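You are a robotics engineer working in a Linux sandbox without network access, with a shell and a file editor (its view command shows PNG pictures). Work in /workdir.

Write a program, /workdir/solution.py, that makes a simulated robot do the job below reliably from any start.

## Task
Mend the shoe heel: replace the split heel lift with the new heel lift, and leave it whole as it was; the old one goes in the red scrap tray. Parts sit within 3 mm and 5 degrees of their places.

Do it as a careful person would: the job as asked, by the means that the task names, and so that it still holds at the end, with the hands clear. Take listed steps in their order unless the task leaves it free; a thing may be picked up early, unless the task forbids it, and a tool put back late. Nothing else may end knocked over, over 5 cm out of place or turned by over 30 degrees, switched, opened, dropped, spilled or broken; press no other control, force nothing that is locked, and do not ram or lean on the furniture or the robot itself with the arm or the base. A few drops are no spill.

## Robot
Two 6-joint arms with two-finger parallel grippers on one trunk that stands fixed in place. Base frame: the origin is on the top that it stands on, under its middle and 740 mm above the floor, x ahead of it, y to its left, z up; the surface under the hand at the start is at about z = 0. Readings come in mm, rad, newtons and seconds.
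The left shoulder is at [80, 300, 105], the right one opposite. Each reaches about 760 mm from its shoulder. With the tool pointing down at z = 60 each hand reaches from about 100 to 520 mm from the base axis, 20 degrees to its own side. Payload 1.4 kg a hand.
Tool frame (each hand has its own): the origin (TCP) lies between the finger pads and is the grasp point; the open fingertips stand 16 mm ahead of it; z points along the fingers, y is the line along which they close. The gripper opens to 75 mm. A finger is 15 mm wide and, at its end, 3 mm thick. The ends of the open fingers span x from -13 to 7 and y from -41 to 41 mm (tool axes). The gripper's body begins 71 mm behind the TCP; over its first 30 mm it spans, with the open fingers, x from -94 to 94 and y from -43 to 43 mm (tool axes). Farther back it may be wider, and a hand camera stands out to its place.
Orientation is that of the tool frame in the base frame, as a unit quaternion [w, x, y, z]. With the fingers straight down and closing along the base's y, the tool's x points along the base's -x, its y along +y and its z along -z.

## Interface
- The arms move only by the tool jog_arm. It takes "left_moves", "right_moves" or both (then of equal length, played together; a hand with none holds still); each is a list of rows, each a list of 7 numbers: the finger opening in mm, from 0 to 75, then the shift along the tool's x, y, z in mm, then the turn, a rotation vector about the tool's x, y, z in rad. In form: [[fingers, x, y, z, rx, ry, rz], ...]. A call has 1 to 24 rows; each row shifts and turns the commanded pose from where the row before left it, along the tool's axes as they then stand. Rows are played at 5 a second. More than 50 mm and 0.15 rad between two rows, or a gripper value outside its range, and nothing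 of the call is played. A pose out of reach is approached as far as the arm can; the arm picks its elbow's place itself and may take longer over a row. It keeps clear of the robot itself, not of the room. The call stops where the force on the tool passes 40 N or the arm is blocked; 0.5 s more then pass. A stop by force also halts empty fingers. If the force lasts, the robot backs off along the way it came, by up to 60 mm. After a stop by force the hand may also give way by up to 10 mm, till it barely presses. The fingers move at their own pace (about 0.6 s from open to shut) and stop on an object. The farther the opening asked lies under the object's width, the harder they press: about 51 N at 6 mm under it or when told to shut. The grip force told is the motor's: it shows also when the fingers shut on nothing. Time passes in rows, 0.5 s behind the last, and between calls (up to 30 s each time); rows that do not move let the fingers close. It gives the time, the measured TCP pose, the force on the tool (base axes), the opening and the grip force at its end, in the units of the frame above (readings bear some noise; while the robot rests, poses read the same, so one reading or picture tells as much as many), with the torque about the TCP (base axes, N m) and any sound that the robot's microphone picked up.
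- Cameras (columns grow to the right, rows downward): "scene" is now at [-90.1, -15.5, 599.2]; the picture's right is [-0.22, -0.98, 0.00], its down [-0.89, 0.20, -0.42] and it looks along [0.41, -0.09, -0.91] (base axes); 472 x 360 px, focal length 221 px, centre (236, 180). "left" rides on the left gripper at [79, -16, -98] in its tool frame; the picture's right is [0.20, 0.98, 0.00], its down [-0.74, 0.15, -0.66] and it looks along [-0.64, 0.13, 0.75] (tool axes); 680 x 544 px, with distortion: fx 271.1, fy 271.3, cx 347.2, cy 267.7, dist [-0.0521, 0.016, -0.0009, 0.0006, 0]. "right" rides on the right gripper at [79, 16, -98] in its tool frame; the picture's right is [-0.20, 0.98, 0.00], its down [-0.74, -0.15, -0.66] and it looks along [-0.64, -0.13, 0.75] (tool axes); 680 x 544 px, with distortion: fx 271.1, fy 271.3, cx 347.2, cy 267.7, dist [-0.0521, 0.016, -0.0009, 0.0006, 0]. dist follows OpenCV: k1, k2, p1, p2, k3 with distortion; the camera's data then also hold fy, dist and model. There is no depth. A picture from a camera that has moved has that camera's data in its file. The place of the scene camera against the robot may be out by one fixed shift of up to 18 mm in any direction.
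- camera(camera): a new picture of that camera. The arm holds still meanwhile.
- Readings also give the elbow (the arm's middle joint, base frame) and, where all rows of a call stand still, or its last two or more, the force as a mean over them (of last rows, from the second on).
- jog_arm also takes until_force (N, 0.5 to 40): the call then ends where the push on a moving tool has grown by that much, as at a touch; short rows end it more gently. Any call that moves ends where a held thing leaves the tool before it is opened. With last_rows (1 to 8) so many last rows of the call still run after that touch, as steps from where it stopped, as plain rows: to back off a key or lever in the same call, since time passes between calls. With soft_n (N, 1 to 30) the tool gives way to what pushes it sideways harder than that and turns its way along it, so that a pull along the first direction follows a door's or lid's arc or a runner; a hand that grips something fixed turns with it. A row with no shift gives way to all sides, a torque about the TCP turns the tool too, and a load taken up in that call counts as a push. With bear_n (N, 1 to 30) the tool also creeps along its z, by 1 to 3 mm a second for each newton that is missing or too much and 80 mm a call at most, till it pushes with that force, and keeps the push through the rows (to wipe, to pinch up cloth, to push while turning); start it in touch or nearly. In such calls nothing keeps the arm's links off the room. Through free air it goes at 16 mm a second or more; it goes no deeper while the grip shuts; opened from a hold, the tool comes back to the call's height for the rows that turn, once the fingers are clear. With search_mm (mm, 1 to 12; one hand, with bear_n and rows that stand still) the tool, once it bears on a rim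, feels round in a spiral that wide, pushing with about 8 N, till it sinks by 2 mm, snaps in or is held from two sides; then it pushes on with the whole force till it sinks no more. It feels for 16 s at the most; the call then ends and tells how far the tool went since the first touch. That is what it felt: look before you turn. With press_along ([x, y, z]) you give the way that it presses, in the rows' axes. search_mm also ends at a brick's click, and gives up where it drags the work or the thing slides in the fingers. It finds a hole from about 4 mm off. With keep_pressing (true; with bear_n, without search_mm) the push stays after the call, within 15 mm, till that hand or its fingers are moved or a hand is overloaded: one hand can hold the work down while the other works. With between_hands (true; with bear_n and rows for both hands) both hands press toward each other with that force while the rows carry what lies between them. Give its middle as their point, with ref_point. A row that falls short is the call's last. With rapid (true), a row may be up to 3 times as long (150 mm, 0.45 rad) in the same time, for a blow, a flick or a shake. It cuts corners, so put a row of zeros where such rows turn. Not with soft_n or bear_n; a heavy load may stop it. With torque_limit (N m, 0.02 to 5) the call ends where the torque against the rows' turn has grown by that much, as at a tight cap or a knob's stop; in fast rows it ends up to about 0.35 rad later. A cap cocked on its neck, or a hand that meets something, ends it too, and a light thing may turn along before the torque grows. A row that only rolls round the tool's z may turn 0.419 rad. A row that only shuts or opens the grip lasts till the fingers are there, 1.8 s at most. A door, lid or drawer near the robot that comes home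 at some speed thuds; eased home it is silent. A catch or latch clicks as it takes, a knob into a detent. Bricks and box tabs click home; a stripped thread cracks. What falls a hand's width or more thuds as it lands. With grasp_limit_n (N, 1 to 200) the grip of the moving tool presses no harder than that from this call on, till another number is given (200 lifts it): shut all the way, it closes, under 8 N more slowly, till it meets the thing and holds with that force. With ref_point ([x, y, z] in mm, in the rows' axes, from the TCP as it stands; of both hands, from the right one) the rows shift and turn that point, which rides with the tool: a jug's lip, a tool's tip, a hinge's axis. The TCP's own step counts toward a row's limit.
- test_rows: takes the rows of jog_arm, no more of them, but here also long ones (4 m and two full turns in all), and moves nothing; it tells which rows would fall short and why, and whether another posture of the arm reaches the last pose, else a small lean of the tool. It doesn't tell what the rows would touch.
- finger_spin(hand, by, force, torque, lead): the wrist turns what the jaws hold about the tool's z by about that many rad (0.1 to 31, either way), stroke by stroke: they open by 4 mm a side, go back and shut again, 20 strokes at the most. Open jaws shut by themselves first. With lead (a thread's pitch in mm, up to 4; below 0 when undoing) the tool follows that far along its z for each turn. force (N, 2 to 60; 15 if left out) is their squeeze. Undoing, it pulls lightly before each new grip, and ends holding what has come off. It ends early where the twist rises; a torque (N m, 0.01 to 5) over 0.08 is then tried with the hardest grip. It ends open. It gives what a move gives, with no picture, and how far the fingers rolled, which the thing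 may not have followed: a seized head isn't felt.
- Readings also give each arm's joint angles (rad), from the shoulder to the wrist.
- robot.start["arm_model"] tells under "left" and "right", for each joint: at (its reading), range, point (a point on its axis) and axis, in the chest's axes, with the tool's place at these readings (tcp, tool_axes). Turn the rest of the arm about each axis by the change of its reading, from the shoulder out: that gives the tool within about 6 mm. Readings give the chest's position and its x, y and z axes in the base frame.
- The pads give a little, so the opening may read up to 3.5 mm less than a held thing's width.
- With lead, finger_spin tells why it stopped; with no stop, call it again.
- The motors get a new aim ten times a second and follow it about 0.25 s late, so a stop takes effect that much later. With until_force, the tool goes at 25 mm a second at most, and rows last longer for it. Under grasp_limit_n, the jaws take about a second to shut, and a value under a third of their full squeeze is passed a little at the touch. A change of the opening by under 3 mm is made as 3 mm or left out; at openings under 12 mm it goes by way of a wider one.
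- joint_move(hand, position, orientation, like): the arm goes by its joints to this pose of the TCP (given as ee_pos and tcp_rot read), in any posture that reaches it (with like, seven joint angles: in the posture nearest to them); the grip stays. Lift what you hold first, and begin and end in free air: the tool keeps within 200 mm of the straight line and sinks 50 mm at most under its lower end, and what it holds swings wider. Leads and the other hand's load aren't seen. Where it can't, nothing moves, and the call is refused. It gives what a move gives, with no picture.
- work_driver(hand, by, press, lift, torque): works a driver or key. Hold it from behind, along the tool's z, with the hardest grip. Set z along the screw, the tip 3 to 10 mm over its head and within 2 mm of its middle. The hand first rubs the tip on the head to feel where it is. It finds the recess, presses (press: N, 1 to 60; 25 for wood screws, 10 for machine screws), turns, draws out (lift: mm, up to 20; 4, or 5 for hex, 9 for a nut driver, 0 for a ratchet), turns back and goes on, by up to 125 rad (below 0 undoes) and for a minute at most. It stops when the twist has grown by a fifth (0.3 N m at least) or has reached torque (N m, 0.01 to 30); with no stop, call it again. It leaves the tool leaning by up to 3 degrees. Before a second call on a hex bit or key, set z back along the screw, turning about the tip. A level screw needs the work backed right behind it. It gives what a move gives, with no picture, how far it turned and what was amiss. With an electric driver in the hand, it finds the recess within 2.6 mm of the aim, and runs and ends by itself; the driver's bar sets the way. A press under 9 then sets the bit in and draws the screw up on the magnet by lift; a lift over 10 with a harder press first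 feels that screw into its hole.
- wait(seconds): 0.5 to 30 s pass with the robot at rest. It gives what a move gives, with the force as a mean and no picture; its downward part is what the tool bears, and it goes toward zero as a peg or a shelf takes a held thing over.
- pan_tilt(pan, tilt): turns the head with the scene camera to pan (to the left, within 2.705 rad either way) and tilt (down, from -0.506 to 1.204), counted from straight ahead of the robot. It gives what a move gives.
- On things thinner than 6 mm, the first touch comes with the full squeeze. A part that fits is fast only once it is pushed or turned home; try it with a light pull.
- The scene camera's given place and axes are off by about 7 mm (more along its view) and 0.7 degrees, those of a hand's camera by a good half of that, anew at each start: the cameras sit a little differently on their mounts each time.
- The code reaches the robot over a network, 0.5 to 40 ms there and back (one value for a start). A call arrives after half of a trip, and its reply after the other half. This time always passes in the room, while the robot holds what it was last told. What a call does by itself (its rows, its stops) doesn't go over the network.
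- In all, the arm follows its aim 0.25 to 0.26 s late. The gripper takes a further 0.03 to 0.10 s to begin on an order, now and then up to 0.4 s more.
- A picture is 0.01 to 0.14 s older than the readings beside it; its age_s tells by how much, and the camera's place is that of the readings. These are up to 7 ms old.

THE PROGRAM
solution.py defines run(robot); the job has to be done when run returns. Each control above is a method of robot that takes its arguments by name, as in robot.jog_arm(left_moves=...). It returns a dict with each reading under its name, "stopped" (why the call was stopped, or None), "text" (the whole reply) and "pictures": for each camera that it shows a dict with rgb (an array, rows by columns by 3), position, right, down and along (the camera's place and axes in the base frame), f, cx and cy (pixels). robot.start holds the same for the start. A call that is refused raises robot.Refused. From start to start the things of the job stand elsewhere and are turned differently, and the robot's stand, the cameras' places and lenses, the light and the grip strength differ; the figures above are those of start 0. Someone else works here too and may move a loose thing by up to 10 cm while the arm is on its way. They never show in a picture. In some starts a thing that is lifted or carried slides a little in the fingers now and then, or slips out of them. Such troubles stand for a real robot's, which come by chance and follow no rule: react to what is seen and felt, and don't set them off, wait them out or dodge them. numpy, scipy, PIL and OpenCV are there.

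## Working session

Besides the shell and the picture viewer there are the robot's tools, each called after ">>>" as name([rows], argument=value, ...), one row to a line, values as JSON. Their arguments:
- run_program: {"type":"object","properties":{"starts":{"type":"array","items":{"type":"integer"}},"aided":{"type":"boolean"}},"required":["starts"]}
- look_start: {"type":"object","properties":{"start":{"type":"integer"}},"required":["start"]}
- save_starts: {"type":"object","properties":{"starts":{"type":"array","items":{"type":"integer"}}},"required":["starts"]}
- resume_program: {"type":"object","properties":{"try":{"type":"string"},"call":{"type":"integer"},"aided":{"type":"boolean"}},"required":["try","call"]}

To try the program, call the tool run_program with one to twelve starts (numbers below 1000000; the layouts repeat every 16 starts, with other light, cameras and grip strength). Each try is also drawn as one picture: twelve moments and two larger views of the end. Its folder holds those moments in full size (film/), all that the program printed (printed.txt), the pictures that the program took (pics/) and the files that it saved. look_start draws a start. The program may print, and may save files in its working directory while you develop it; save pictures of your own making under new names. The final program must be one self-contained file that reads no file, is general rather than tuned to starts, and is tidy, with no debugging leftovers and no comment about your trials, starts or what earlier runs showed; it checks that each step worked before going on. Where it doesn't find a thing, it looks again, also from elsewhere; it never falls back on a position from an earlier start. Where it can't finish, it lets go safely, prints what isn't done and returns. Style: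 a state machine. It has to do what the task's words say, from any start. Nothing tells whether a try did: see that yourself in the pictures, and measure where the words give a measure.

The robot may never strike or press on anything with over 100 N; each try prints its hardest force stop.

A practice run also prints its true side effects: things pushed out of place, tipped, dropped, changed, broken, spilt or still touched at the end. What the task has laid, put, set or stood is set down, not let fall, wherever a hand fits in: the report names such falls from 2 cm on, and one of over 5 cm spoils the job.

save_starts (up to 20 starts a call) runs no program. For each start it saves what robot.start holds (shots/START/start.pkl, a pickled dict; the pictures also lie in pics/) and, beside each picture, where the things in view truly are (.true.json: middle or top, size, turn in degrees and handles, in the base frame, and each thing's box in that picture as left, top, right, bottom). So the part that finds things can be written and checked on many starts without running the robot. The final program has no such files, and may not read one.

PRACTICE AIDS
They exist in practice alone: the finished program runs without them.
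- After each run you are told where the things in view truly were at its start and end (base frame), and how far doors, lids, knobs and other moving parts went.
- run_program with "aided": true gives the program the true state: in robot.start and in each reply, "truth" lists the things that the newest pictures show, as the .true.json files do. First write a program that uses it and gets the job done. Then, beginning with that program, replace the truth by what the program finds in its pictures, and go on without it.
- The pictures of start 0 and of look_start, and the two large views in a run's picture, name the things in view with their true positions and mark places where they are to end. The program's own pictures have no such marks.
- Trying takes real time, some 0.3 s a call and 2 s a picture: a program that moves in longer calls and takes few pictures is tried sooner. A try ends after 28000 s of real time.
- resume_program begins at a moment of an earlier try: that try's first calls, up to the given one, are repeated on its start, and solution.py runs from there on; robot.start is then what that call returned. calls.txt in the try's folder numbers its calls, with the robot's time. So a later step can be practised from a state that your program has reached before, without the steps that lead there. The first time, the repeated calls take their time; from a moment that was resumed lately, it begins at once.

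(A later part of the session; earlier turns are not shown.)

```bash
cd /workdir && ls && wc -l src/*.py && cat build.sh && cat src/a_geom.py src/b_model.py
```

```text
ba.py
ba2.py
ba3.py
build.sh
col.py
data
dev_head.py
dev_hook.py
kin.py
lg.sh
lg2.sh
mont.py
pics
resume.sh
runs
shots
solution.py
src
start0
tmp
vis.py
   95 src/a_geom.py
  225 src/b_model.py
  200 src/c_fit.py
  106 src/d_find.py
  215 src/e_arm.py
  271 src/f_hand.py
  481 src/g_job.py
 1593 total
#!/bin/bash
cd /workdir
python3 - "$@" <<'PY'
import glob,sys
s='\n\n\n'.join(open(f).read().strip('\n') for f in sorted(glob.glob('src/[a-z]_*.py')))+'\n'
for f in sys.argv[1:]: s+=open(f).read()
compile(s,'solution.py','exec'); open('solution.py','w').write(s); print(s.count('\n'),'lines')
PY
"""Mend a shoe heel: swap its split lift for the new one and put the rest of the heel back.

The rubber tip and the sound lift are drawn off the pins and parked, the split lift goes in the red tray,
and the new lift, the sound lift and the tip go back on; the tip is pressed until it clicks.
Things are found by fitting their outlines to pictures. Lengths are in millimetres, angles in radians.
"""
from collections import Counter, namedtuple
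from contextlib import suppress
from itertools import count, cycle, product

import cv2
import numpy as np
from scipy.ndimage import minimum_filter1d
from scipy.optimize import least_squares
from scipy.spatial.transform import Rotation

DEG = np.pi / 180
X, Y, Z = np.eye(3)


# ---------------------------------------------------------------- frames

def unit(v):
    return v / np.maximum(np.linalg.norm(v, axis=-1, keepdims=True), 1e-9)


def frame(shift=(0, 0, 0), turn=(0, 0, 0)):
    """A 4 x 4 pose from a shift and a rotation vector."""
    pose = np.eye(4)
    pose[:3, :3] = cv2.Rodrigues(np.array(turn, float))[0]
    pose[:3, 3] = shift
    return pose


def frame_of_axes(origin, x, y, z):
    u, _, vt = np.linalg.svd(np.array([x, y, z], float).T)
    pose = frame(origin)
    pose[:3, :3] = u @ vt
    return pose


def inverse(pose):
    return np.linalg.inv(pose)


def carry(pose, points):
    return np.asarray(points, float) @ pose[:3, :3].T + pose[:3, 3]


def turn_of(matrix):
    return Rotation.from_matrix(matrix[:3, :3]).as_rotvec()


def gap(a, b):
    """Shift and turn that lead from pose a to pose b, in the axes of a."""
    step = inverse(a) @ b
    return np.r_[step[:3, 3], turn_of(step)]


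def size(step, shift, turn):
    """How long a step is, counted in the given shift or turn."""
    return max(np.linalg.norm(step[:3]) / shift, np.linalg.norm(step[3:]) / turn)


def wrapped(angle):
    return (angle + np.pi) % (2 * np.pi) - np.pi


def raised(pose, height):
    return frame(Z * height) @ pose


def heading(pose):
    return np.arctan2(pose[1, 0], pose[0, 0])


def tilt(pose):
    return np.arccos(np.clip(pose[2, 2], -1, 1))


def level(pose, height):
    """The same place and heading, lying flat at the given height."""
    return frame([*pose[:2, 3], height], Z * heading(pose))


def pointing_down(place, way, pitch=0.0):
    """A tool pose with the fingers down, leaning forward by pitch; its camera is at the back."""
    return frame(place, Z * way) @ frame(turn=Y * (np.pi - pitch))


def spread(shift, turn):
    """Standard deviations of a pose: millimetres and degrees in, millimetres and radians out."""
    return np.r_[np.broadcast_to(shift, 3), np.broadcast_to(turn, 3) * DEG]


# ---------------------------------------------------------------- shapes (millimetres)
# A part's origin is on its underside between its holes; x runs to its straight front, z up.
# The stand's origin is on the heel seat between the pins, with the same axes.
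# A tint is brightness, red over green and green over blue, as logarithms against the table's wood;
# a part has a lowest and a highest one.
# An edge point is a row: place, tangent, expected colour step outward (zero: any), rounding radius.

Block = namedtuple('Block', 'pose low high rounding')
Part = namedtuple('Part', 'name length width height holes tint')
TIP = Part('rubber heel tip', 56.2, 54.0, 11.5, False, ((-2.4, -0.36, -0.48), (-0.45, -0.05, -0.14)))
SOUND = Part('sound heel lift', 57.5, 56.0, 12.0, True, ((-0.9, 0.08, -0.1), (0.1, 0.45, 0.25)))
SPLIT = Part('split heel lift', 58.0, 58.0, 12.0, True, ((-0.9, -0.32, -0.38), (0.1, -0.06, -0.1)))
NEW = Part('new heel lift', 58.0, 58.0, 12.0, True, ((-0.1, -0.32, -0.17), (0.7, 0.1, 0.15)))
SEAT = Part('heel seat', 59.2, 60.2, 5.3, False, ((-2.6, -0.5, -0.6), (0.2, 0.7, 0.4)))
WORN, MENDED = [SPLIT, SOUND, TIP], [NEW, SOUND, TIP]

FRONT = 27.1
PIN_X, PIN_RADIUS, PIN_TOP, HOLE_RADIUS = 12.0, 2.0, 31.0, 2.6
SEAT_Z, ON_PINS = 102.0, 27.5
PLATE_BACK, PLATE_FRONT, PLATE_HALF, PLATE_HEIGHT, PLATE_ROUNDING = -41.2, 98.9, 60.0, 10.2, 3.8
BOLTS, BOLT_RADIUS, BOLT_HEIGHT = [(x, y) for x in (-28.3, 85.8) for y in (-47.1, 47.1)], 4.7, 13.3
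TRAY_HALF, TRAY_WALL, TRAY_HEIGHT, TRAY_FLOOR = (70.0, 65.0), 8.0, 30.0, 4.0

# Where the cameras are meant to sit on the tools, and the outline that each sees of its two
# fingers: from the outer base over the tip to the inner base, y counted outward from the pad.
MOUNTS = {'left': frame([78.6, -16.4, -98.1], [-0.5994, -0.4875, 1.304]),
          'right': frame([78.6, 16.4, -98.1], [-0.5146, -0.6329, 1.6899])}
FINGERS = np.array([[[6.5, 24.5, -51.6], [6.4, 7.5, -10.7], [6.6, 2.4, 16.9],
                     [6.3, -0.2, 16.0], [-7.8, -0.2, 15.3], [-34.0, 0.4, -23.8]],
                    [[9.2, 20.0, -48.0], [9.0, 5.9, -13.5], [8.2, 1.9, 14.4],
                     [6.6, 0.0, 15.5], [-5.1, 0.2, 15.6], [-36.3, 0.2, -25.2]]])
FINGER_LENGTH, FINGER_HALF, PAD_GIVE = 16.0, 6.5, 0.9
# Cuts through a finger, which flares into a long fin: z, least x, greatest x, thickness.
FINGER_SECTIONS = [(16, -7, 7, 2.5), (-11, -26, 9, 7.5), (-32, -42, 9, 17), (-45, -62, 10, 22),
                   (-54, -88, 12, 25), (-71, -88, 12, 25)]
WIDE = 75.0
# How far above a part's underside the fingertips grip it: on the table, and on the heel.
LOOSE_GRIP_ROOM, STACK_GRIP_ROOM = 1.8, {TIP: 3.0, SOUND: 3.0, SPLIT: 4.5}

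ANY = np.zeros(3)
DARK_INSIDE = unit(np.ones(3))
GREY_ON_WOOD = unit(np.array([1.0, 0.45, 0.0]))


def height_of(stack):
    return sum(part.height for part in stack)


def centre_of(part):
    return np.array([FRONT - part.length / 2, 0, part.height / 2])


def heel_shape(part):
    """Points and outward normals round a heel lift."""
    half = part.width / 2
    centre = FRONT - part.length + half
    across, along = np.linspace(-0.92, 0.92, 14) * half, np.linspace(centre + 2, FRONT - 2, 7)
    angle = np.linspace(92, 268, 24) * DEG
    rays = np.c_[np.cos(angle), np.sin(angle)]
    flat = np.vstack([np.c_[np.full(14, FRONT), across], np.c_[along[::-1], np.full(7, half)],
                      rays * half + [centre, 0], np.c_[along, np.full(7, -half)]])
    return flat, np.vstack([np.tile([1, 0], (14, 1)), np.tile([0, 1], (7, 1)), rays, np.tile([0, -1], (7, 1))])


def ring_shape(x, y, radius):
    angle = np.arange(8) * 45 * DEG
    rays = np.c_[np.cos(angle), np.sin(angle)]
    return rays * radius + [x, y], rays


def box_shape(back, front, half, count=16, corner=7):
    along = np.linspace(back + corner, front - corner, count)
    across, one = np.linspace(corner - half, half - corner, count), np.ones(count)
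    flat = np.vstack([np.c_[front * one, across], np.c_[along, half * one],
                      np.c_[back * one, across], np.c_[along, -half * one]])
    return flat, np.repeat([[1, 0], [0, 1], [-1, 0], [0, -1]], count, axis=0)


def facing(shape, eye):
    flat, normals = shape
    return (unit(eye[:2] - flat) * normals).sum(axis=1)


def edge_rows(shape, height, step=ANY, radius=0.0):
    """Edge points along a level outline."""
    flat, normals = shape
    one = np.ones(len(flat))
    return np.c_[flat, height * one, -normals[:, 1], normals[:, 0], 0 * one, np.outer(one, step), radius * one]


def solid_of(shape, bottom, top, pose=np.eye(4)):
    """The planes (normal, distance) round an upright prism."""
    flat, normals = shape
    planes = np.vstack([np.c_[normals, np.zeros(len(flat)), (flat * normals).sum(axis=1)],
                        [0, 0, 1, top], [0, 0, -1, -bottom]])
    normals = planes[:, :3] @ pose[:3, :3].T
    return np.c_[normals, planes[:, 3] + normals @ pose[:3, 3]]


def part_model(part, holes=True, squash=np.eye(3)):
    """A loose part: its upper rim, its holes and the near side of its lower rim."""
    shape = heel_shape(part)

    def model(eye):
        edges = [edge_rows(shape, part.height), edge_rows(shape, 0.0)[facing(shape, eye) > 0.3]]
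        if part.holes and holes:
            edges += [edge_rows(ring_shape(x, 0, HOLE_RADIUS), part.height, DARK_INSIDE) for x in (-PIN_X, PIN_X)]
        edges = np.vstack(edges)
        edges[:, 0:3] = edges[:, 0:3] @ squash
        return edges, []
    return model


def stand_model(stack):
    """The stand's plate and bolts, the heel seat, the parts stacked on it and the pins."""
    round_ = PLATE_ROUNDING
    plate = box_shape(PLATE_BACK + round_, PLATE_FRONT - round_, PLATE_HALF - round_)
    seat = heel_shape(SEAT)

    def model(eye):
        near, side = facing(plate, eye) > 0, facing(seat, eye)
        edges = [edge_rows(plate, round_ - SEAT_Z, GREY_ON_WOOD, round_)[near],
                 edge_rows(plate, PLATE_HEIGHT - round_ - SEAT_Z, GREY_ON_WOOD, round_)[~near],
                 edge_rows(seat, -SEAT.height, 0.5 * DARK_INSIDE)[side > 0.1]]
        edges += [edge_rows(ring_shape(x, y, BOLT_RADIUS), BOLT_HEIGHT - SEAT_Z, -DARK_INSIDE) for x, y in BOLTS]
        hiding = [solid_of(box_shape(-36.0, 250.0, 37.0, 2), -75.0, -SEAT.height - 0.5),
                  solid_of(seat, -SEAT.height, 0.0)]
        for k, part in enumerate(stack):
            shape, bottom = heel_shape(part), height_of(stack[:k])
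            edges.append(edge_rows(shape, bottom)[facing(shape, eye) > 0.2])
            hiding.append(solid_of(shape, bottom, bottom + part.height))
        if stack:
            edges.append(edge_rows(heel_shape(stack[-1]), height_of(stack)))
        else:
            edges.append(edge_rows(seat, 0.0, 0.5 * DARK_INSIDE)[side < -0.05])
        edges += [[x, 0, z, 0, 0, way, *ANY, PIN_RADIUS] for z in np.arange(height_of(stack) + 2, PIN_TOP - 6, 2.5)
                  for x in (-PIN_X, PIN_X) for way in (-1, 1)]
        return np.vstack(edges), hiding
    return model


def finger_outlines(hand, opening):
    """Each finger's side of the tool and its outline."""
    sides = (-1, 1) if hand == 'left' else (1, -1)
    return [(side, (outline + Y * opening / 2) * [1, side, 1]) for side, outline in zip(sides, FINGERS)]


def finger_model(hand, opening):
    edges = [[*(a + share * (b - a)), *(unit(b - a) * side), *DARK_INSIDE, 0]
             for side, outline in finger_outlines(hand, opening)
             for a, b, count in zip(outline, outline[1:], (12, 8, 2, 3, 14))
             for share in (np.arange(count) + 0.7) / (count + 0.4)]
    return lambda eye: (np.array(edges), [])


def corners_of(low, high):
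    return np.array([[x, y, z] for x in (low[0], high[0]) for y in (low[1], high[1]) for z in (low[2], high[2])], float)


def outline_of(part):
    """Points round the lower and the upper rim of a part."""
    flat = heel_shape(part)[0]
    return np.vstack([np.c_[flat, np.full(len(flat), height)] for height in (0.0, part.height)])


def gripper_points(hand, opening):
    """Points on the fingers, the gripper's body and its camera."""
    sections = [[[x, y + opening / 2, z] for x in np.linspace(front, back, 5) for y in (0, thickness)]
                for z, front, back, thickness in FINGER_SECTIONS]
    finger = np.vstack([*sections, *((np.array(a) + b) / 2 for a, b in zip(sections, sections[1:]))])
    body = [[x, y, z] for x in np.linspace(-94, 8, 5) for y in (-43, -15, 15, 43) for z in (-71, -101, -140)]
    camera = MOUNTS[hand][:3, 3] + corners_of((-16, -16, -26), (16, 16, 6))
    return np.vstack([finger, finger * [1, -1, 1], body, camera, camera[::2] - 35 * X])


def shoe_blocks(stand):
    """The plate, less the room that fingertips can do without, and the shoe from heel to toe."""
    return [Block(stand, (PLATE_BACK + 5, 5 - PLATE_HALF, -SEAT_Z), (PLATE_FRONT - 5, PLATE_HALF - 5, 5 - SEAT_Z), 0.0),
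            Block(stand, (-2, 0, 15 - SEAT_Z), (45, 0, 0), 36.0),
            Block(stand, (45, -32, -62), (85, 32, 15), 6.0),
            Block(stand, (125, 0, -45), (180, 0, 36), 50.0)]


def heel_blocks(stand, stack):
    """The pins and the stack."""
    return [Block(stand, (-PIN_X, 0, 0), (PIN_X, 0, PIN_TOP - 3), 4.0),
            Block(stand, (-20, -19, 0), (FRONT - 8, 19, height_of(stack)), 10.0)]


def tray_blocks(tray):
    """The tray's four walls."""
    x, y = np.array(TRAY_HALF) - TRAY_WALL / 2
    ends = [((-x, -y), (x, -y)), ((-x, y), (x, y)), ((-x, -y), (-x, y)), ((x, -y), (x, y))]
    return [Block(tray, (*a, 0), (*b, TRAY_HEIGHT - 5), 0.0) for a, b in ends]


def clearance(points, blocks):
    """The least distance of points from blocks that are rounded in plan."""
    distances = [np.inf]
    for block in blocks:
        local = carry(inverse(block.pose), points).reshape(-1, 3)
        x, y, z = np.maximum(block.low - local, local - block.high).T
        distances.append(corner_distance(corner_distance(x, y) - block.rounding, z).min())
    return min(distances)


def corner_distance(a, b):
    return np.hypot(np.maximum(a, 0), np.maximum(b, 0)) + np.minimum(np.maximum(a, b), 0)


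def finger_room(in_hand):
    """How far above the underside of a held part the fingers end."""
    return carry(inverse(in_hand), [[x, 0, FINGER_LENGTH] for x in (-FINGER_HALF, FINGER_HALF)])[:, 2].min()


def grip_on(part, turn, pitch, room=LOOSE_GRIP_ROOM):
    """The tool's pose on a part: across its sides near the pins, or from its front to its back."""
    x = 6.0 if abs(np.cos(turn)) > 0.5 else centre_of(part)[0]
    tips = [x, 0, room + FINGER_HALF * abs(np.sin(pitch))]
    return pointing_down(tips, turn, pitch) @ frame(-Z * FINGER_LENGTH)


def touch_on(place, way, pitch):
    """The tool's pose with the lowest corner of its shut fingers on a place."""
    return pointing_down(place, way, pitch) @ frame([-FINGER_HALF * np.sign(pitch), 0, -FINGER_LENGTH])
```

```bash
cd /workdir && cat src/c_fit.py src/d_find.py
```

```text
# ---------------------------------------------------------------- fitting outlines to pictures

# A fit's score is the mean clarity of its edges; marks is that of the edges with a known colour step alone.
Fit = namedtuple('Fit', 'pose score count marks')
WOOD = np.array([4.7, 0.35, 0.42])
TABLE_SAMPLES = np.array([[x, y, 0.0] for x in range(-60, 600, 12) for y in range(-600, 700, 12)])


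class Shot:
    """A picture with its lens, the camera's pose as read, and its colour gradients."""

    def __init__(self, picture, pose=None, shade=0.0):
        self.shade = shade
        self.rgb = cv2.GaussianBlur(np.asarray(picture['rgb'], np.float32), (0, 0), 0.7)
        self.height, self.width = self.rgb.shape[:2]
        self.focal = np.array([picture['f'], picture.get('fy', picture['f'])], float)
        self.centre = np.array([picture['cx'], picture['cy']], float)
        self.dist = np.array(picture.get('dist', np.zeros(5)), float)
        given = frame_of_axes(*(picture[key] for key in ('position', 'right', 'down', 'along')))
        self.pose = given if pose is None else pose
        light = cv2.GaussianBlur(self.rgb.mean(axis=2), (0, 0), 5)[..., None] + 25
        self.slopes = [cv2.Sobel(self.rgb, -1, *order) / (8 * light) for order in ((1, 0), (0, 1))]
        self.covered = np.zeros((self.height, self.width), np.uint8)
        tints = np.log(self.rgb + 6) @ np.array([[1 / 3, 1, 0], [1 / 3, -1, 1], [1 / 3, 0, -1]], np.float32)
        pixels = self.project(carry(inverse(self.pose), TABLE_SAMPLES))
        table = sample(tints, pixels)
        table = table[self.is_open(pixels) & (np.abs(table - WOOD) < [1.0, 0.22, 0.25]).all(axis=1)]
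        self.tints = tints - np.float32(np.median(table, axis=0) if len(table) > 20 else WOOD)

    def project(self, points):
        """Pixels of points given in the camera's frame."""
        flat = np.clip(points[..., :2] / np.maximum(points[..., 2:], 1.0), -3, 3)
        k1, k2, p1, p2, k3 = self.dist
        x, y = flat[..., 0], flat[..., 1]
        r = x * x + y * y
        gain = 1 + r * (k1 + r * (k2 + r * k3))
        bent = np.stack([x * gain + 2 * p1 * x * y + p2 * (r + 2 * x * x),
                         y * gain + 2 * p2 * x * y + p1 * (r + 2 * y * y)], axis=-1)
        return np.where(points[..., 2:] > 1.0, bent * self.focal + self.centre, -1000.0)

    def is_open(self, pixels, border=3):
        """Which pixels lie in the picture and are not covered."""
        size = np.array([self.width, self.height])
        inside = ((pixels >= border) & (pixels < size - border)).all(axis=-1)
        at = np.clip(np.round(pixels), 0, size - 1).astype(int)
        return inside & (self.covered[at[..., 1], at[..., 0]] == 0)

    def cover(self, points):
        """Leave out of account what lies within the outline of points given in the camera's frame."""
        hull = cv2.convexHull(np.round(self.project(points)).astype(np.int32))
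        cv2.fillConvexPoly(self.covered, hull, 1)
        cv2.polylines(self.covered, [hull], True, 1, 7)

    def top_tint(self, part, pose):
        """The tint of the upper face of a part at a pose in the camera's frame."""
        flat = np.vstack([heel_shape(part)[0] * share for share in (0.2, 0.6, 0.8)])
        pixels = self.project(carry(pose, np.c_[flat, np.full(len(flat), part.height)]))
        return np.median(sample(self.tints, pixels), axis=0)

    def edge_strength(self, pixels, normals, steps):
        """How clearly an edge with the given normal and colour step shows at rows of pixels."""
        du, dv = (sample(slope, pixels) for slope in self.slopes)
        nu, nv = normals[:, None, :1], normals[:, None, 1:]
        across, along = du * nu + dv * nv, dv * nu - du * nv
        signed = np.einsum('nkc,nc->nk', across, steps)
        strength = np.where(steps.any(axis=1)[:, None], signed, np.linalg.norm(across, axis=2))
        return np.maximum(strength - 0.5 * np.linalg.norm(along, axis=2), 0)


def sample(image, pixels):
    where = np.asarray(pixels, np.float32)
    rows = where.reshape(len(where), -1, 2)
    values = cv2.remap(image, rows, None, cv2.INTER_LINEAR, borderMode=cv2.BORDER_REPLICATE)
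    return values.reshape(where.shape[:-1] + image.shape[2:])


def clarity(strength):
    return strength ** 2 / (strength ** 2 + 0.03 ** 2)


def behind(eye, points, solid):
    """Which points a convex solid, given by its planes, hides from the eye."""
    start = solid[:, :3] @ eye - solid[:, 3] + 0.4
    rate = (points - eye) @ solid[:, :3].T
    crossing = -start / np.where(np.abs(rate) < 1e-9, 1e-9, rate)
    enters = np.where(rate < 0, crossing, 0).max(axis=1)
    leaves = np.where(rate >= 0, crossing, 1).min(axis=1)
    return enters < np.minimum(leaves, 1)


class Outline:
    """The edges of a model that a picture can show when the model is near a given pose."""

    def __init__(self, shot, model, pose):
        self.shot = shot
        eye = inverse(pose)[:3, 3]
        edges, solids = model(eye)
        outward = unit(np.cross(edges[:, 0:3] - eye, edges[:, 3:6]))
        edges[:, 0:3] += outward * edges[:, 9:10]
        self.keep = shot.is_open(shot.project(carry(pose, edges[:, 0:3])))
        for solid in solids:
            self.keep &= ~behind(eye, edges[:, 0:3], solid)
        edges = edges[self.keep]
        self.points, self.tangents, self.steps = edges[:, 0:3], edges[:, 3:6], edges[:, 6:9]

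    def place(self, pose):
        """Pixels and outward normals of the edge points."""
        pixels = self.shot.project(carry(pose, self.points))
        ahead = unit(self.shot.project(carry(pose, self.points + 0.1 * self.tangents)) - pixels)
        return pixels, np.c_[-ahead[:, 1], ahead[:, 0]]

    def motion(self, pose, pixels):
        """How the pixels move with a small shift and turn of the model."""
        moves = [np.broadcast_to(axis, self.points.shape) for axis in (X, Y, Z)]
        moves += [np.cross(axis, self.points) for axis in (X, Y, Z)]
        moved = self.shot.project(carry(pose, self.points + 1e-4 * np.array(moves)))
        return (moved - pixels).transpose(1, 2, 0) / 1e-4

    def clarities(self, pose):
        pixels, normals = self.place(pose)
        near = pixels[:, None] + np.array([-0.5, 0, 0.5])[:, None] * normals[:, None]
        return clarity(self.shot.edge_strength(near, normals, self.steps).max(axis=1))

    def offsets(self, pixels, normals, reach):
        """Distance along each normal to the best edge in reach, and how clear that edge is."""
        away = np.arange(-reach - 0.5, reach + 0.6, 0.5)
        line = pixels[:, None] + away[:, None] * normals[:, None]
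        strength = self.shot.edge_strength(line, normals, self.steps)
        left, middle, right = strength[:, :-2], strength[:, 1:-1], strength[:, 2:]
        peaks = np.where((middle > left) & (middle >= right), middle, 0)
        best = (np.sqrt(peaks) * np.exp(-(away[1:-1] / reach) ** 2)).argmax(axis=1)
        pick = np.arange(len(best)), best
        curve = np.minimum(left[pick] - 2 * middle[pick] + right[pick], -1e-9)
        fine = np.clip(0.25 * (left[pick] - right[pick]) / curve, -0.25, 0.25)
        return away[1:-1][best] + fine, clarity(peaks[pick])

    def likely_starts(self, guess, sigma, reach, count):
        """Poses that put the outline on the best matching shifts in the picture."""
        pixels, normals = self.place(guess)
        line = np.arange(-reach, reach + 1, 1.5)
        shifts = np.stack(np.meshgrid(line, line), axis=-1).reshape(-1, 2)
        strength = self.shot.edge_strength(pixels[:, None] + shifts, normals, self.steps)
        votes = cv2.GaussianBlur(clarity(strength).mean(axis=0).reshape(len(line), -1), (0, 0), 0.8)
        peaks = np.where(votes == cv2.dilate(votes, np.ones((3, 3))), votes, 0).ravel()
        motion = self.motion(guess, pixels).reshape(-1, 6)
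        solver = np.linalg.solve(motion.T @ motion + np.diag(sigma ** -2.0), motion.T)
        steps = [solver @ np.tile(shifts[i], len(pixels)) for i in np.argsort(-peaks)[:count]]
        return [guess @ frame(step[:3], step[3:]) for step in steps]

    def refine(self, pose, guess, sigma, reaches):
        """Pull the outline onto the picture's edges."""
        prior = np.diag(sigma ** -2.0)
        for reach in reaches:
            pixels, normals = self.place(pose)
            offset, clear = self.offsets(pixels, normals, reach)
            motion = np.einsum('nd,ndk->nk', normals, self.motion(pose, pixels))
            step, scale = np.zeros(6), 0.3 * reach
            for _ in range(3):
                weight = clear / (scale ** 2 + (offset - motion @ step) ** 2) / 3
                firmness = motion.T @ (motion * weight[:, None]) + prior
                step = np.linalg.solve(firmness, motion.T @ (weight * offset) - prior @ gap(guess, pose))
            pose = pose @ frame(step[:3], step[3:])
        return pose


def fit_model(shot, model, guess, sigma, reach, tries=8):
    """The model's pose in the camera's frame near a guess, or None if too little of it is in view."""
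    outline = Outline(shot, model, guess)
    if len(outline.points) < 20:
        return None
    starts = [guess] + outline.likely_starts(guess, sigma, reach, 3)
    outline = Outline(shot, model, starts[1])
    if len(outline.points) < 20:
        return None

    def merit(pose):
        return outline.clarities(pose).sum() - 0.7 * np.sum((gap(guess, pose) / sigma) ** 2)

    best = max((outline.refine(start, guess, sigma, (7, 5, 3, 2)) for start in starts), key=merit)
    dice = np.random.default_rng(0)
    for _ in range(tries):
        step = dice.normal(size=6) * np.minimum(sigma, spread(2.5, 3.0))
        other = outline.refine(best @ frame(step[:3], step[3:]), guess, sigma, (7, 5, 3, 2))
        best = max(best, other, key=merit)
    outline = Outline(shot, model, best)
    if len(outline.points) < 20:
        return None
    pose = outline.refine(best, guess, sigma, (2, 1.5, 1.5))
    clear, marked = outline.clarities(pose), outline.steps.any(axis=1)
    return Fit(pose, clear.mean(), len(clear), clear[marked].mean() if marked.any() else 1.0)


def best_of(fits):
    return max(filter(None, fits), key=lambda fit: fit.score, default=None)


def scores(fit, least):
    return fit is not None and fit.score >= least


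# ---------------------------------------------------------------- finding things in pictures

class TopView:
    """What a picture shows of a level plane, on a square grid: columns along x, rows along y."""

    def __init__(self, shot, centre, half, cell):
        line = np.arange(-half, half + cell / 2, cell)
        self.cell, self.shade = cell, shot.shade
        self.places = np.stack(np.meshgrid(line, line, [0.0]), axis=-1)[:, :, 0] + centre
        pixels = shot.project(carry(inverse(shot.pose), self.places))
        self.open = shot.is_open(pixels)
        self.tints = cv2.GaussianBlur(sample(shot.tints, pixels), (0, 0), 0.7)
        along_x, along_y = (cv2.Sobel(self.tints, -1, *order) / 8 for order in ((1, 0), (0, 1)))
        xx, yy, xy = ((a * b).sum(axis=2) for a, b in ((along_x, along_x), (along_y, along_y), (along_x, along_y)))
        self.contrast = np.sqrt(xx + yy)
        self.grain = [np.float32(self.open) * value / (xx + yy + 0.04 ** 2) for value in (xx - yy, 2 * xy)]

    def likely_parts(self, part, count=4):
        """Level poses at which the plane shows something with the outline and tint of a part's top."""
        flat, normals = heel_shape(part)
        reach, turns, votes = int(45 / self.cell), np.arange(24) * 15 * DEG, []
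        for turn in turns:
            cells = np.round(flat @ frame(turn=Z * turn)[:2, :2].T / self.cell).astype(int) + reach
            doubled = 2 * (np.arctan2(normals[:, 1], normals[:, 0]) + turn)
            vote = 0
            for grain, weights in zip(self.grain, (np.cos(doubled), np.sin(doubled))):
                stencil = np.zeros((2 * reach + 1, 2 * reach + 1), np.float32)
                np.add.at(stencil, (cells[:, 1], cells[:, 0]), weights / len(flat))
                vote = vote + cv2.filter2D(grain, -1, stencil, borderType=cv2.BORDER_CONSTANT)
            votes.append(vote)
        inner = cv2.blur(self.tints, (int(30 / self.cell),) * 2)
        merit = np.max(votes, axis=0) * self.open / (1 + tint_error(inner, part, self.shade) ** 6)
        window = np.ones((int(30 / self.cell),) * 2)
        rows, columns = np.nonzero((merit == cv2.dilate(merit, window)) & (merit > 0.15))
        order = np.argsort(-merit[rows, columns])[:count]
        way = turns[np.argmax(votes, axis=0)]
        return [frame(self.places[at] - Z * part.height, Z * way[at]) for at in zip(rows[order], columns[order])]

    def tray(self):
        """The pose at which the tray covers the most red and the least else, or None."""
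        evidence = np.float32(self.open * np.where(self.tints[..., 1] > 0.45, 1, -1))
        reach, turns, votes = int(100 / self.cell), np.arange(12) * 15 * DEG, []
        for turn in turns:
            corners = cv2.boxPoints(((reach, reach), 2 * np.array(TRAY_HALF) / self.cell, turn / DEG))
            stencil = np.zeros((2 * reach + 1, 2 * reach + 1), np.float32)
            cv2.fillConvexPoly(stencil, np.int32(corners.round()), 1)
            stencil = cv2.GaussianBlur(stencil / stencil.sum(), (0, 0), 4 / self.cell)
            votes.append(cv2.filter2D(evidence, -1, stencil, borderType=cv2.BORDER_CONSTANT))
        way, row, column = np.unravel_index(np.argmax(votes), np.shape(votes))
        return frame(self.places[row, column] * [1, 1, 0], Z * turns[way]) if np.max(votes) > 0.4 else None

    def leaflet(self):
        """The block that the leaflet fills, leaning back from the near edge of the largest white patch."""
        white = (self.tints[..., 0] > -0.15) & (self.tints[..., 1] < -0.1) & (self.tints[..., 2] < -0.12)
        count, labels, stats, _ = cv2.connectedComponentsWithStats(np.uint8(white & self.open))
        areas = stats[1:, cv2.CC_STAT_AREA] * self.cell ** 2
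        if count < 2 or areas.max() < 150 ** 2:
            return None
        patch = np.float32(self.places[labels == 1 + areas.argmax()][:, :2])
        corners = cv2.approxPolyDP(cv2.convexHull(patch), 12, True)[:, 0]
        sides = np.roll(corners, -1, axis=0) - corners
        near = np.argmax(-sides[:, 1])
        foot = frame([*(corners[near] + sides[near] / 2), 0], Z * np.arctan2(sides[near, 0], -sides[near, 1]))
        half = max(np.linalg.norm(sides[near]) / 2, 215)
        return Block(foot @ frame(turn=Y * 20 * DEG), (0, -half, 0), (150, half, 300), 5.0)

    def room(self):
        """How far each place is from anything that is not bare table."""
        wood = (np.abs(self.tints) < [0.7, 0.15, 0.17]).all(axis=2)
        marks = np.uint8(self.contrast > 0.05)
        _, labels, stats, _ = cv2.connectedComponentsWithStats(marks)
        marked = (labels > 0) & (stats[labels, cv2.CC_STAT_AREA] * self.cell ** 2 > 80)
        bare = np.pad(np.uint8(wood & self.open & ~marked), 1)
        return cv2.distanceTransform(bare, cv2.DIST_L2, 5)[1:-1, 1:-1] * self.cell


def tint_error(tints, part, shade):
    """Under 1 where a tint can be that of the part, darkened by no more than the shade."""
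    low, high = np.array(part.tint) - [shade * X, 0 * X]
    return (np.abs(2 * tints - low - high) / (high - low)).max(axis=-1)


def sight_parts(shot, part, centre, half, coarse=False):
    """Where a picture shows a part with its underside near a place: scores and poses, the best first."""
    view, found = TopView(shot, centre + Z * part.height, half, 3.0 if coarse else 2.0), []
    sigma = spread([6, 6, 4], [3, 3, 10]) if coarse else spread(8, 10)
    for guess in view.likely_parts(part):
        fit = fit_model(shot, part_model(part, not coarse), inverse(shot.pose) @ guess, sigma, 4 if coarse else 8)
        if fit and fit.marks > 0.68 and tint_error(shot.top_tint(part, fit.pose), part, shot.shade) < 1:
            found.append((fit.score, shot.pose @ fit.pose))
    return sorted(found, key=lambda pair: -pair[0])


def sight_stand(shot, stack, centre, half, coarse=False):
    """The best fit of the stand, begun wherever the top of its stack seems to be."""
    top, height = stack[-1] if stack else SEAT, height_of(stack)
    view = TopView(shot, [*centre[:2], SEAT_Z + height], half, 3.0 if coarse else 2.0)
    sigma, reach, tries = (spread([6, 6, 10], [1, 1, 8]), 6, 3) if coarse else (spread(7, 4), 24, 24)
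    return best_of(fit_model(shot, stand_model(stack), inverse(shot.pose) @ raised(guess, top.height - height),
                             sigma, reach, tries) for guess in view.likely_parts(top, 5 if coarse else 2))


def sight_tray(shots, centre, half):
    """The tray's pose from the first picture that shows it round a place, or None."""
    trays = (TopView(shot, [*centre[:2], 20.0], half, max(half / 150, 3.0)).tray() for shot in shots)
    return next((tray for tray in trays if tray is not None), None)
```

```bash
cd /workdir && cat src/e_arm.py
```

```text
# ---------------------------------------------------------------- the arms

# For each joint: a run that gets it moving against its friction, and a step too small to be worth making.
RUN_UP = np.array([0.012, 0.016, 0.016, 0.02, 0.025, 0.03])
DEAD_STEP = np.array([0.001, 0.001, 0.001, 0.002, 0.002, 0.004])


class Trouble(Exception):
    """A step did not work out."""


class NoWay(Trouble):
    """A move cannot be made, and nothing has moved."""


class Chain:
    """The six joints of one arm."""

    def __init__(self, start, side):
        model = start['arm_model'][side]
        chest = frame_of_axes(start['chest position'], *start['chest axes'])
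        self.used = [k for k, axis in enumerate(model['axis']) if np.any(axis)]
        self.home = np.array(model['at'])[self.used]
        self.stops = np.array(model['range'])[self.used].T
        self.offset = np.zeros(6)  # how far the joints truly are from what their motors read
        self.points = carry(chest, model['point'])[self.used]
        self.axes = unit(np.array(model['axis'])[self.used]) @ chest[:3, :3].T
        self.tool = chest @ frame_of_axes(model['tcp'], *model['tool_axes'])
        self.foot = self.points[0] * [1, 1, 0]

    def forward(self, joints):
        """The tool's pose, and how it shifts and turns with each joint."""
        pose, axes, points = np.eye(4), [], []
        for axis, point, angle in zip(self.axes, self.points, joints - self.home):
            axes.append(pose[:3, :3] @ axis)
            points.append(carry(pose, point))
            link = frame(turn=axis * angle)
            link[:3, 3] = point - link[:3, :3] @ point
            pose = pose @ link
        pose = pose @ self.tool
        return pose, np.vstack([np.cross(axes, pose[:3, 3] - np.array(points)).T, np.array(axes).T])

    def pose(self, joints):
        return self.forward(joints)[0]

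    def bearing(self, place):
        return np.arctan2(place[1] - self.foot[1], place[0] - self.foot[0])

    def seed(self, goal):
        """The usual posture, swung toward a goal and rolled to its heading."""
        joints = self.home.copy()
        joints[0] += (self.bearing(goal[:3, 3]) - self.bearing(self.tool[:3, 3])) * self.axes[0, 2]
        pose, rates = self.forward(joints)
        joints[5] += wrapped(heading(goal) - heading(pose)) * np.sign(rates[5, 5])
        return joints

    def limits(self, margin):
        return self.stops + self.offset + [[margin], [-margin]]

    def miss(self, joints, goal, lever):
        """How far a posture leaves the tool from a goal, a turn counted by a lever, and the rates of that."""
        pose, rates = self.forward(joints)
        weight = np.repeat([1.0, lever], 3)
        return weight * np.r_[pose[:3, 3] - goal[:3, 3], turn_of(pose @ inverse(goal))], rates * weight[:, None]

    def solve(self, goal, joints=None, margin=0.04):
        """Joint angles for a pose that keep a margin from their limits, or None."""
        joints = self.seed(goal) if joints is None else joints
        for _ in range(25):
            error, rates = self.miss(joints, goal, 200.0)
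            if np.abs(error).max() < 0.01:
                return joints if (joints == np.clip(joints, *self.limits(margin))).all() else None
            step = np.linalg.solve(rates.T @ rates + 25 * np.eye(6), rates.T @ error)
            joints = joints - step * min(1, 0.4 / np.abs(step).max())
        return None

    def nearest(self, goal, joints=None, margin=0.04):
        """Joint angles for a pose; where the limits forbid it, for its place and as much of its turn as they allow."""
        exact = self.solve(goal, joints, margin)
        if exact is not None:
            return exact
        start = np.clip(self.seed(goal) if joints is None else joints, *self.limits(margin + 0.01))
        return least_squares(lambda angles: self.miss(angles, goal, 20.0)[0], start,
                             lambda angles: self.miss(angles, goal, 20.0)[1], self.limits(margin + 0.005)).x


class Arm:
    """One arm, with what is known of how far friction lets its joints trail."""

    def __init__(self, robot, side):
        self.robot, self.side = robot, side
        self.chain = Chain(robot.start, side)
        self.lag = np.outer([-1, 1], [0.006, 0.02, 0.017, 0.02, 0.016, 0.014])
        self.fingers = WIDE
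        self.aim = None
        self.sounds = ''
        self.reply = robot.start

    def reading(self, name):
        return np.array(self.reply[f'{self.side}_{name}'], float)

    @property
    def motors(self):
        return self.reading('joint angles')[self.chain.used]

    @property
    def joints(self):
        return self.motors + self.chain.offset

    @property
    def tool(self):
        return self.chain.pose(self.joints)

    def push(self):
        """How hard the tool presses on things; what the joints' friction adds is a few newtons."""
        return np.linalg.norm(self.reading('mean force' if f'{self.side}_mean force' in self.reply else 'ft_force'))

    def trim(self, seen, height):
        """Correct the joints' offsets by a thing that is seen at a pose but lies level at a known height."""
        tool, rates = self.chain.forward(self.joints)
        rise = rates[2] + np.cross(rates[3:].T, seen[:3, 3] - tool[:3, 3])[:, 2]
        doubt = np.array([1.5, 0.4 * DEG, 0.4 * DEG])
        rates = np.vstack([rise, rates[3:5]]) / doubt[:, None]
        error = np.r_[height - seen[2, 3], np.cross(seen[:3, 2], Z)[:2]] / doubt
        firmness = np.diag((np.array([1, 0.7, 1, 2, 2, 1]) * DEG) ** -2)
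        self.chain.offset = self.chain.offset + np.linalg.solve(rates.T @ rates + firmness, rates.T @ error)

    def relax(self):
        """Aim the motors at where they are, which ends any push and makes the commanded pose known."""
        aim = self.chain.pose(self.motors + self.lag.mean(axis=0))
        x, y, z, w = Rotation.from_matrix(aim[:3, :3]).as_quat().tolist()
        self.reply = self.robot.joint_move(hand=self.side, position=aim[:3, 3].tolist(), orientation=[w, x, y, z],
                                           like=self.reading('joint angles').tolist())
        self.aim = aim

    def send(self, steps, **options):
        rows = [[float(self.fingers), *map(float, step)] for step in steps]
        self.reply = self.robot.jog_arm(**{f'{self.side}_moves': rows}, **options)
        self.sounds += str(self.reply.get('heard') or '')

    def jog(self, steps):
        self.send(steps)
        if self.reply['stopped'] or 'out of reach' in self.reply['text']:
            self.aim = None
            raise Trouble(f"the {self.side} hand stopped: {self.reply['stopped'] or 'out of reach'}")

    def command(self, postures, stride):
        """Lead the motors' aim through postures and let the joints come to rest."""
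        if self.aim is None:
            self.relax()
        steps, start = [], self.chain.solve(self.aim, self.motors, -1)
        for posture in postures:
            ends = [self.chain.pose(start + share * (posture - start)) for share in np.linspace(0, 1, 9)]
            longest = max(size(gap(a, b), stride, 0.14) for a, b in zip(ends, ends[1:]))
            for share in np.linspace(0, 1, int(8.2 * longest) + 2)[1:]:
                pose = self.chain.pose(start + share * (posture - start))
                steps.append(gap(self.aim, pose))
                self.aim = pose
            start = posture
        steps += [np.zeros(6)] * 2
        for first in range(0, len(steps), 24):
            self.jog(steps[first:first + 24])

    def follow(self, postures, stride=40.0, free=True):
        """Go through postures, aiming each joint ahead by as much as it trails. A move in free air tells how much."""
        aims, last, was = [], self.joints, np.zeros(6)
        for posture in postures:
            run = posture - last
            way = np.sign(run) * (np.abs(run) > DEAD_STEP)
            lead = self.lag.mean(axis=0) + way * (self.lag[1] - self.lag[0]) / 2 - self.chain.offset
            if (way != was).any() and np.abs(run).max() > 0.05:
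                aims.append(last + run * 0.025 / np.abs(run).max() + lead)
            aims.append(posture + lead)
            last, was = posture, way
        self.command(np.clip(aims, *(self.chain.stops + [[0.005], [-0.005]])), stride)
        if not free:
            return
        if size(gap(self.tool, self.chain.pose(last)), 6, 3 * DEG) > 1:
            self.aim = None
            if self.push() > 10:
                raise Trouble(f'the {self.side} hand met something')
        for row, moved in zip(self.lag, (run < -0.5 * RUN_UP, run > 0.5 * RUN_UP)):
            row[moved] += 0.5 * np.clip(last - self.joints, -0.015, 0.015)[moved]
        self.lag = np.clip(self.lag, [[-0.045], [-0.01]], [[0.01], [0.045]])

    def posture(self, goal, joints=None):
        joints = self.chain.nearest(goal, self.joints if joints is None else joints, 0.0)
        if size(gap(self.chain.pose(joints), goal), 3, 8 * DEG) > 1:
            raise NoWay(f'the {self.side} hand cannot reach')
        return joints

    def line(self, start, goal, stride):
        """Postures along the straight way from a posture to a pose."""
        origin, postures = self.chain.pose(start), [start]
        step = gap(origin, goal)
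        for share in np.linspace(0, 1, int(size(step, stride, 0.12)) + 2)[1:]:
            postures.append(self.posture(origin @ frame(share * step[:3], share * step[3:]), postures[-1]))
        return postures[1:]

    def glide(self, goal, stride=15.0, free=True):
        self.follow(self.line(self.joints, goal, stride), stride + 20, free)

    def approach(self, goal):
        """Come down on a pose with a run-up in every joint: friction spoils smaller steps."""
        end = self.posture(goal)
        run = self.posture(raised(goal, 12)) - end
        self.follow([end + np.where(run > -DEAD_STEP, 1, -1) * np.maximum(np.abs(run), RUN_UP), end])

    def ease(self):
        """End a push where the hand stands."""
        self.follow([self.joints], free=False)

    def grip(self, opening):
        self.fingers = opening
        self.jog(np.zeros((3, 6)))
```

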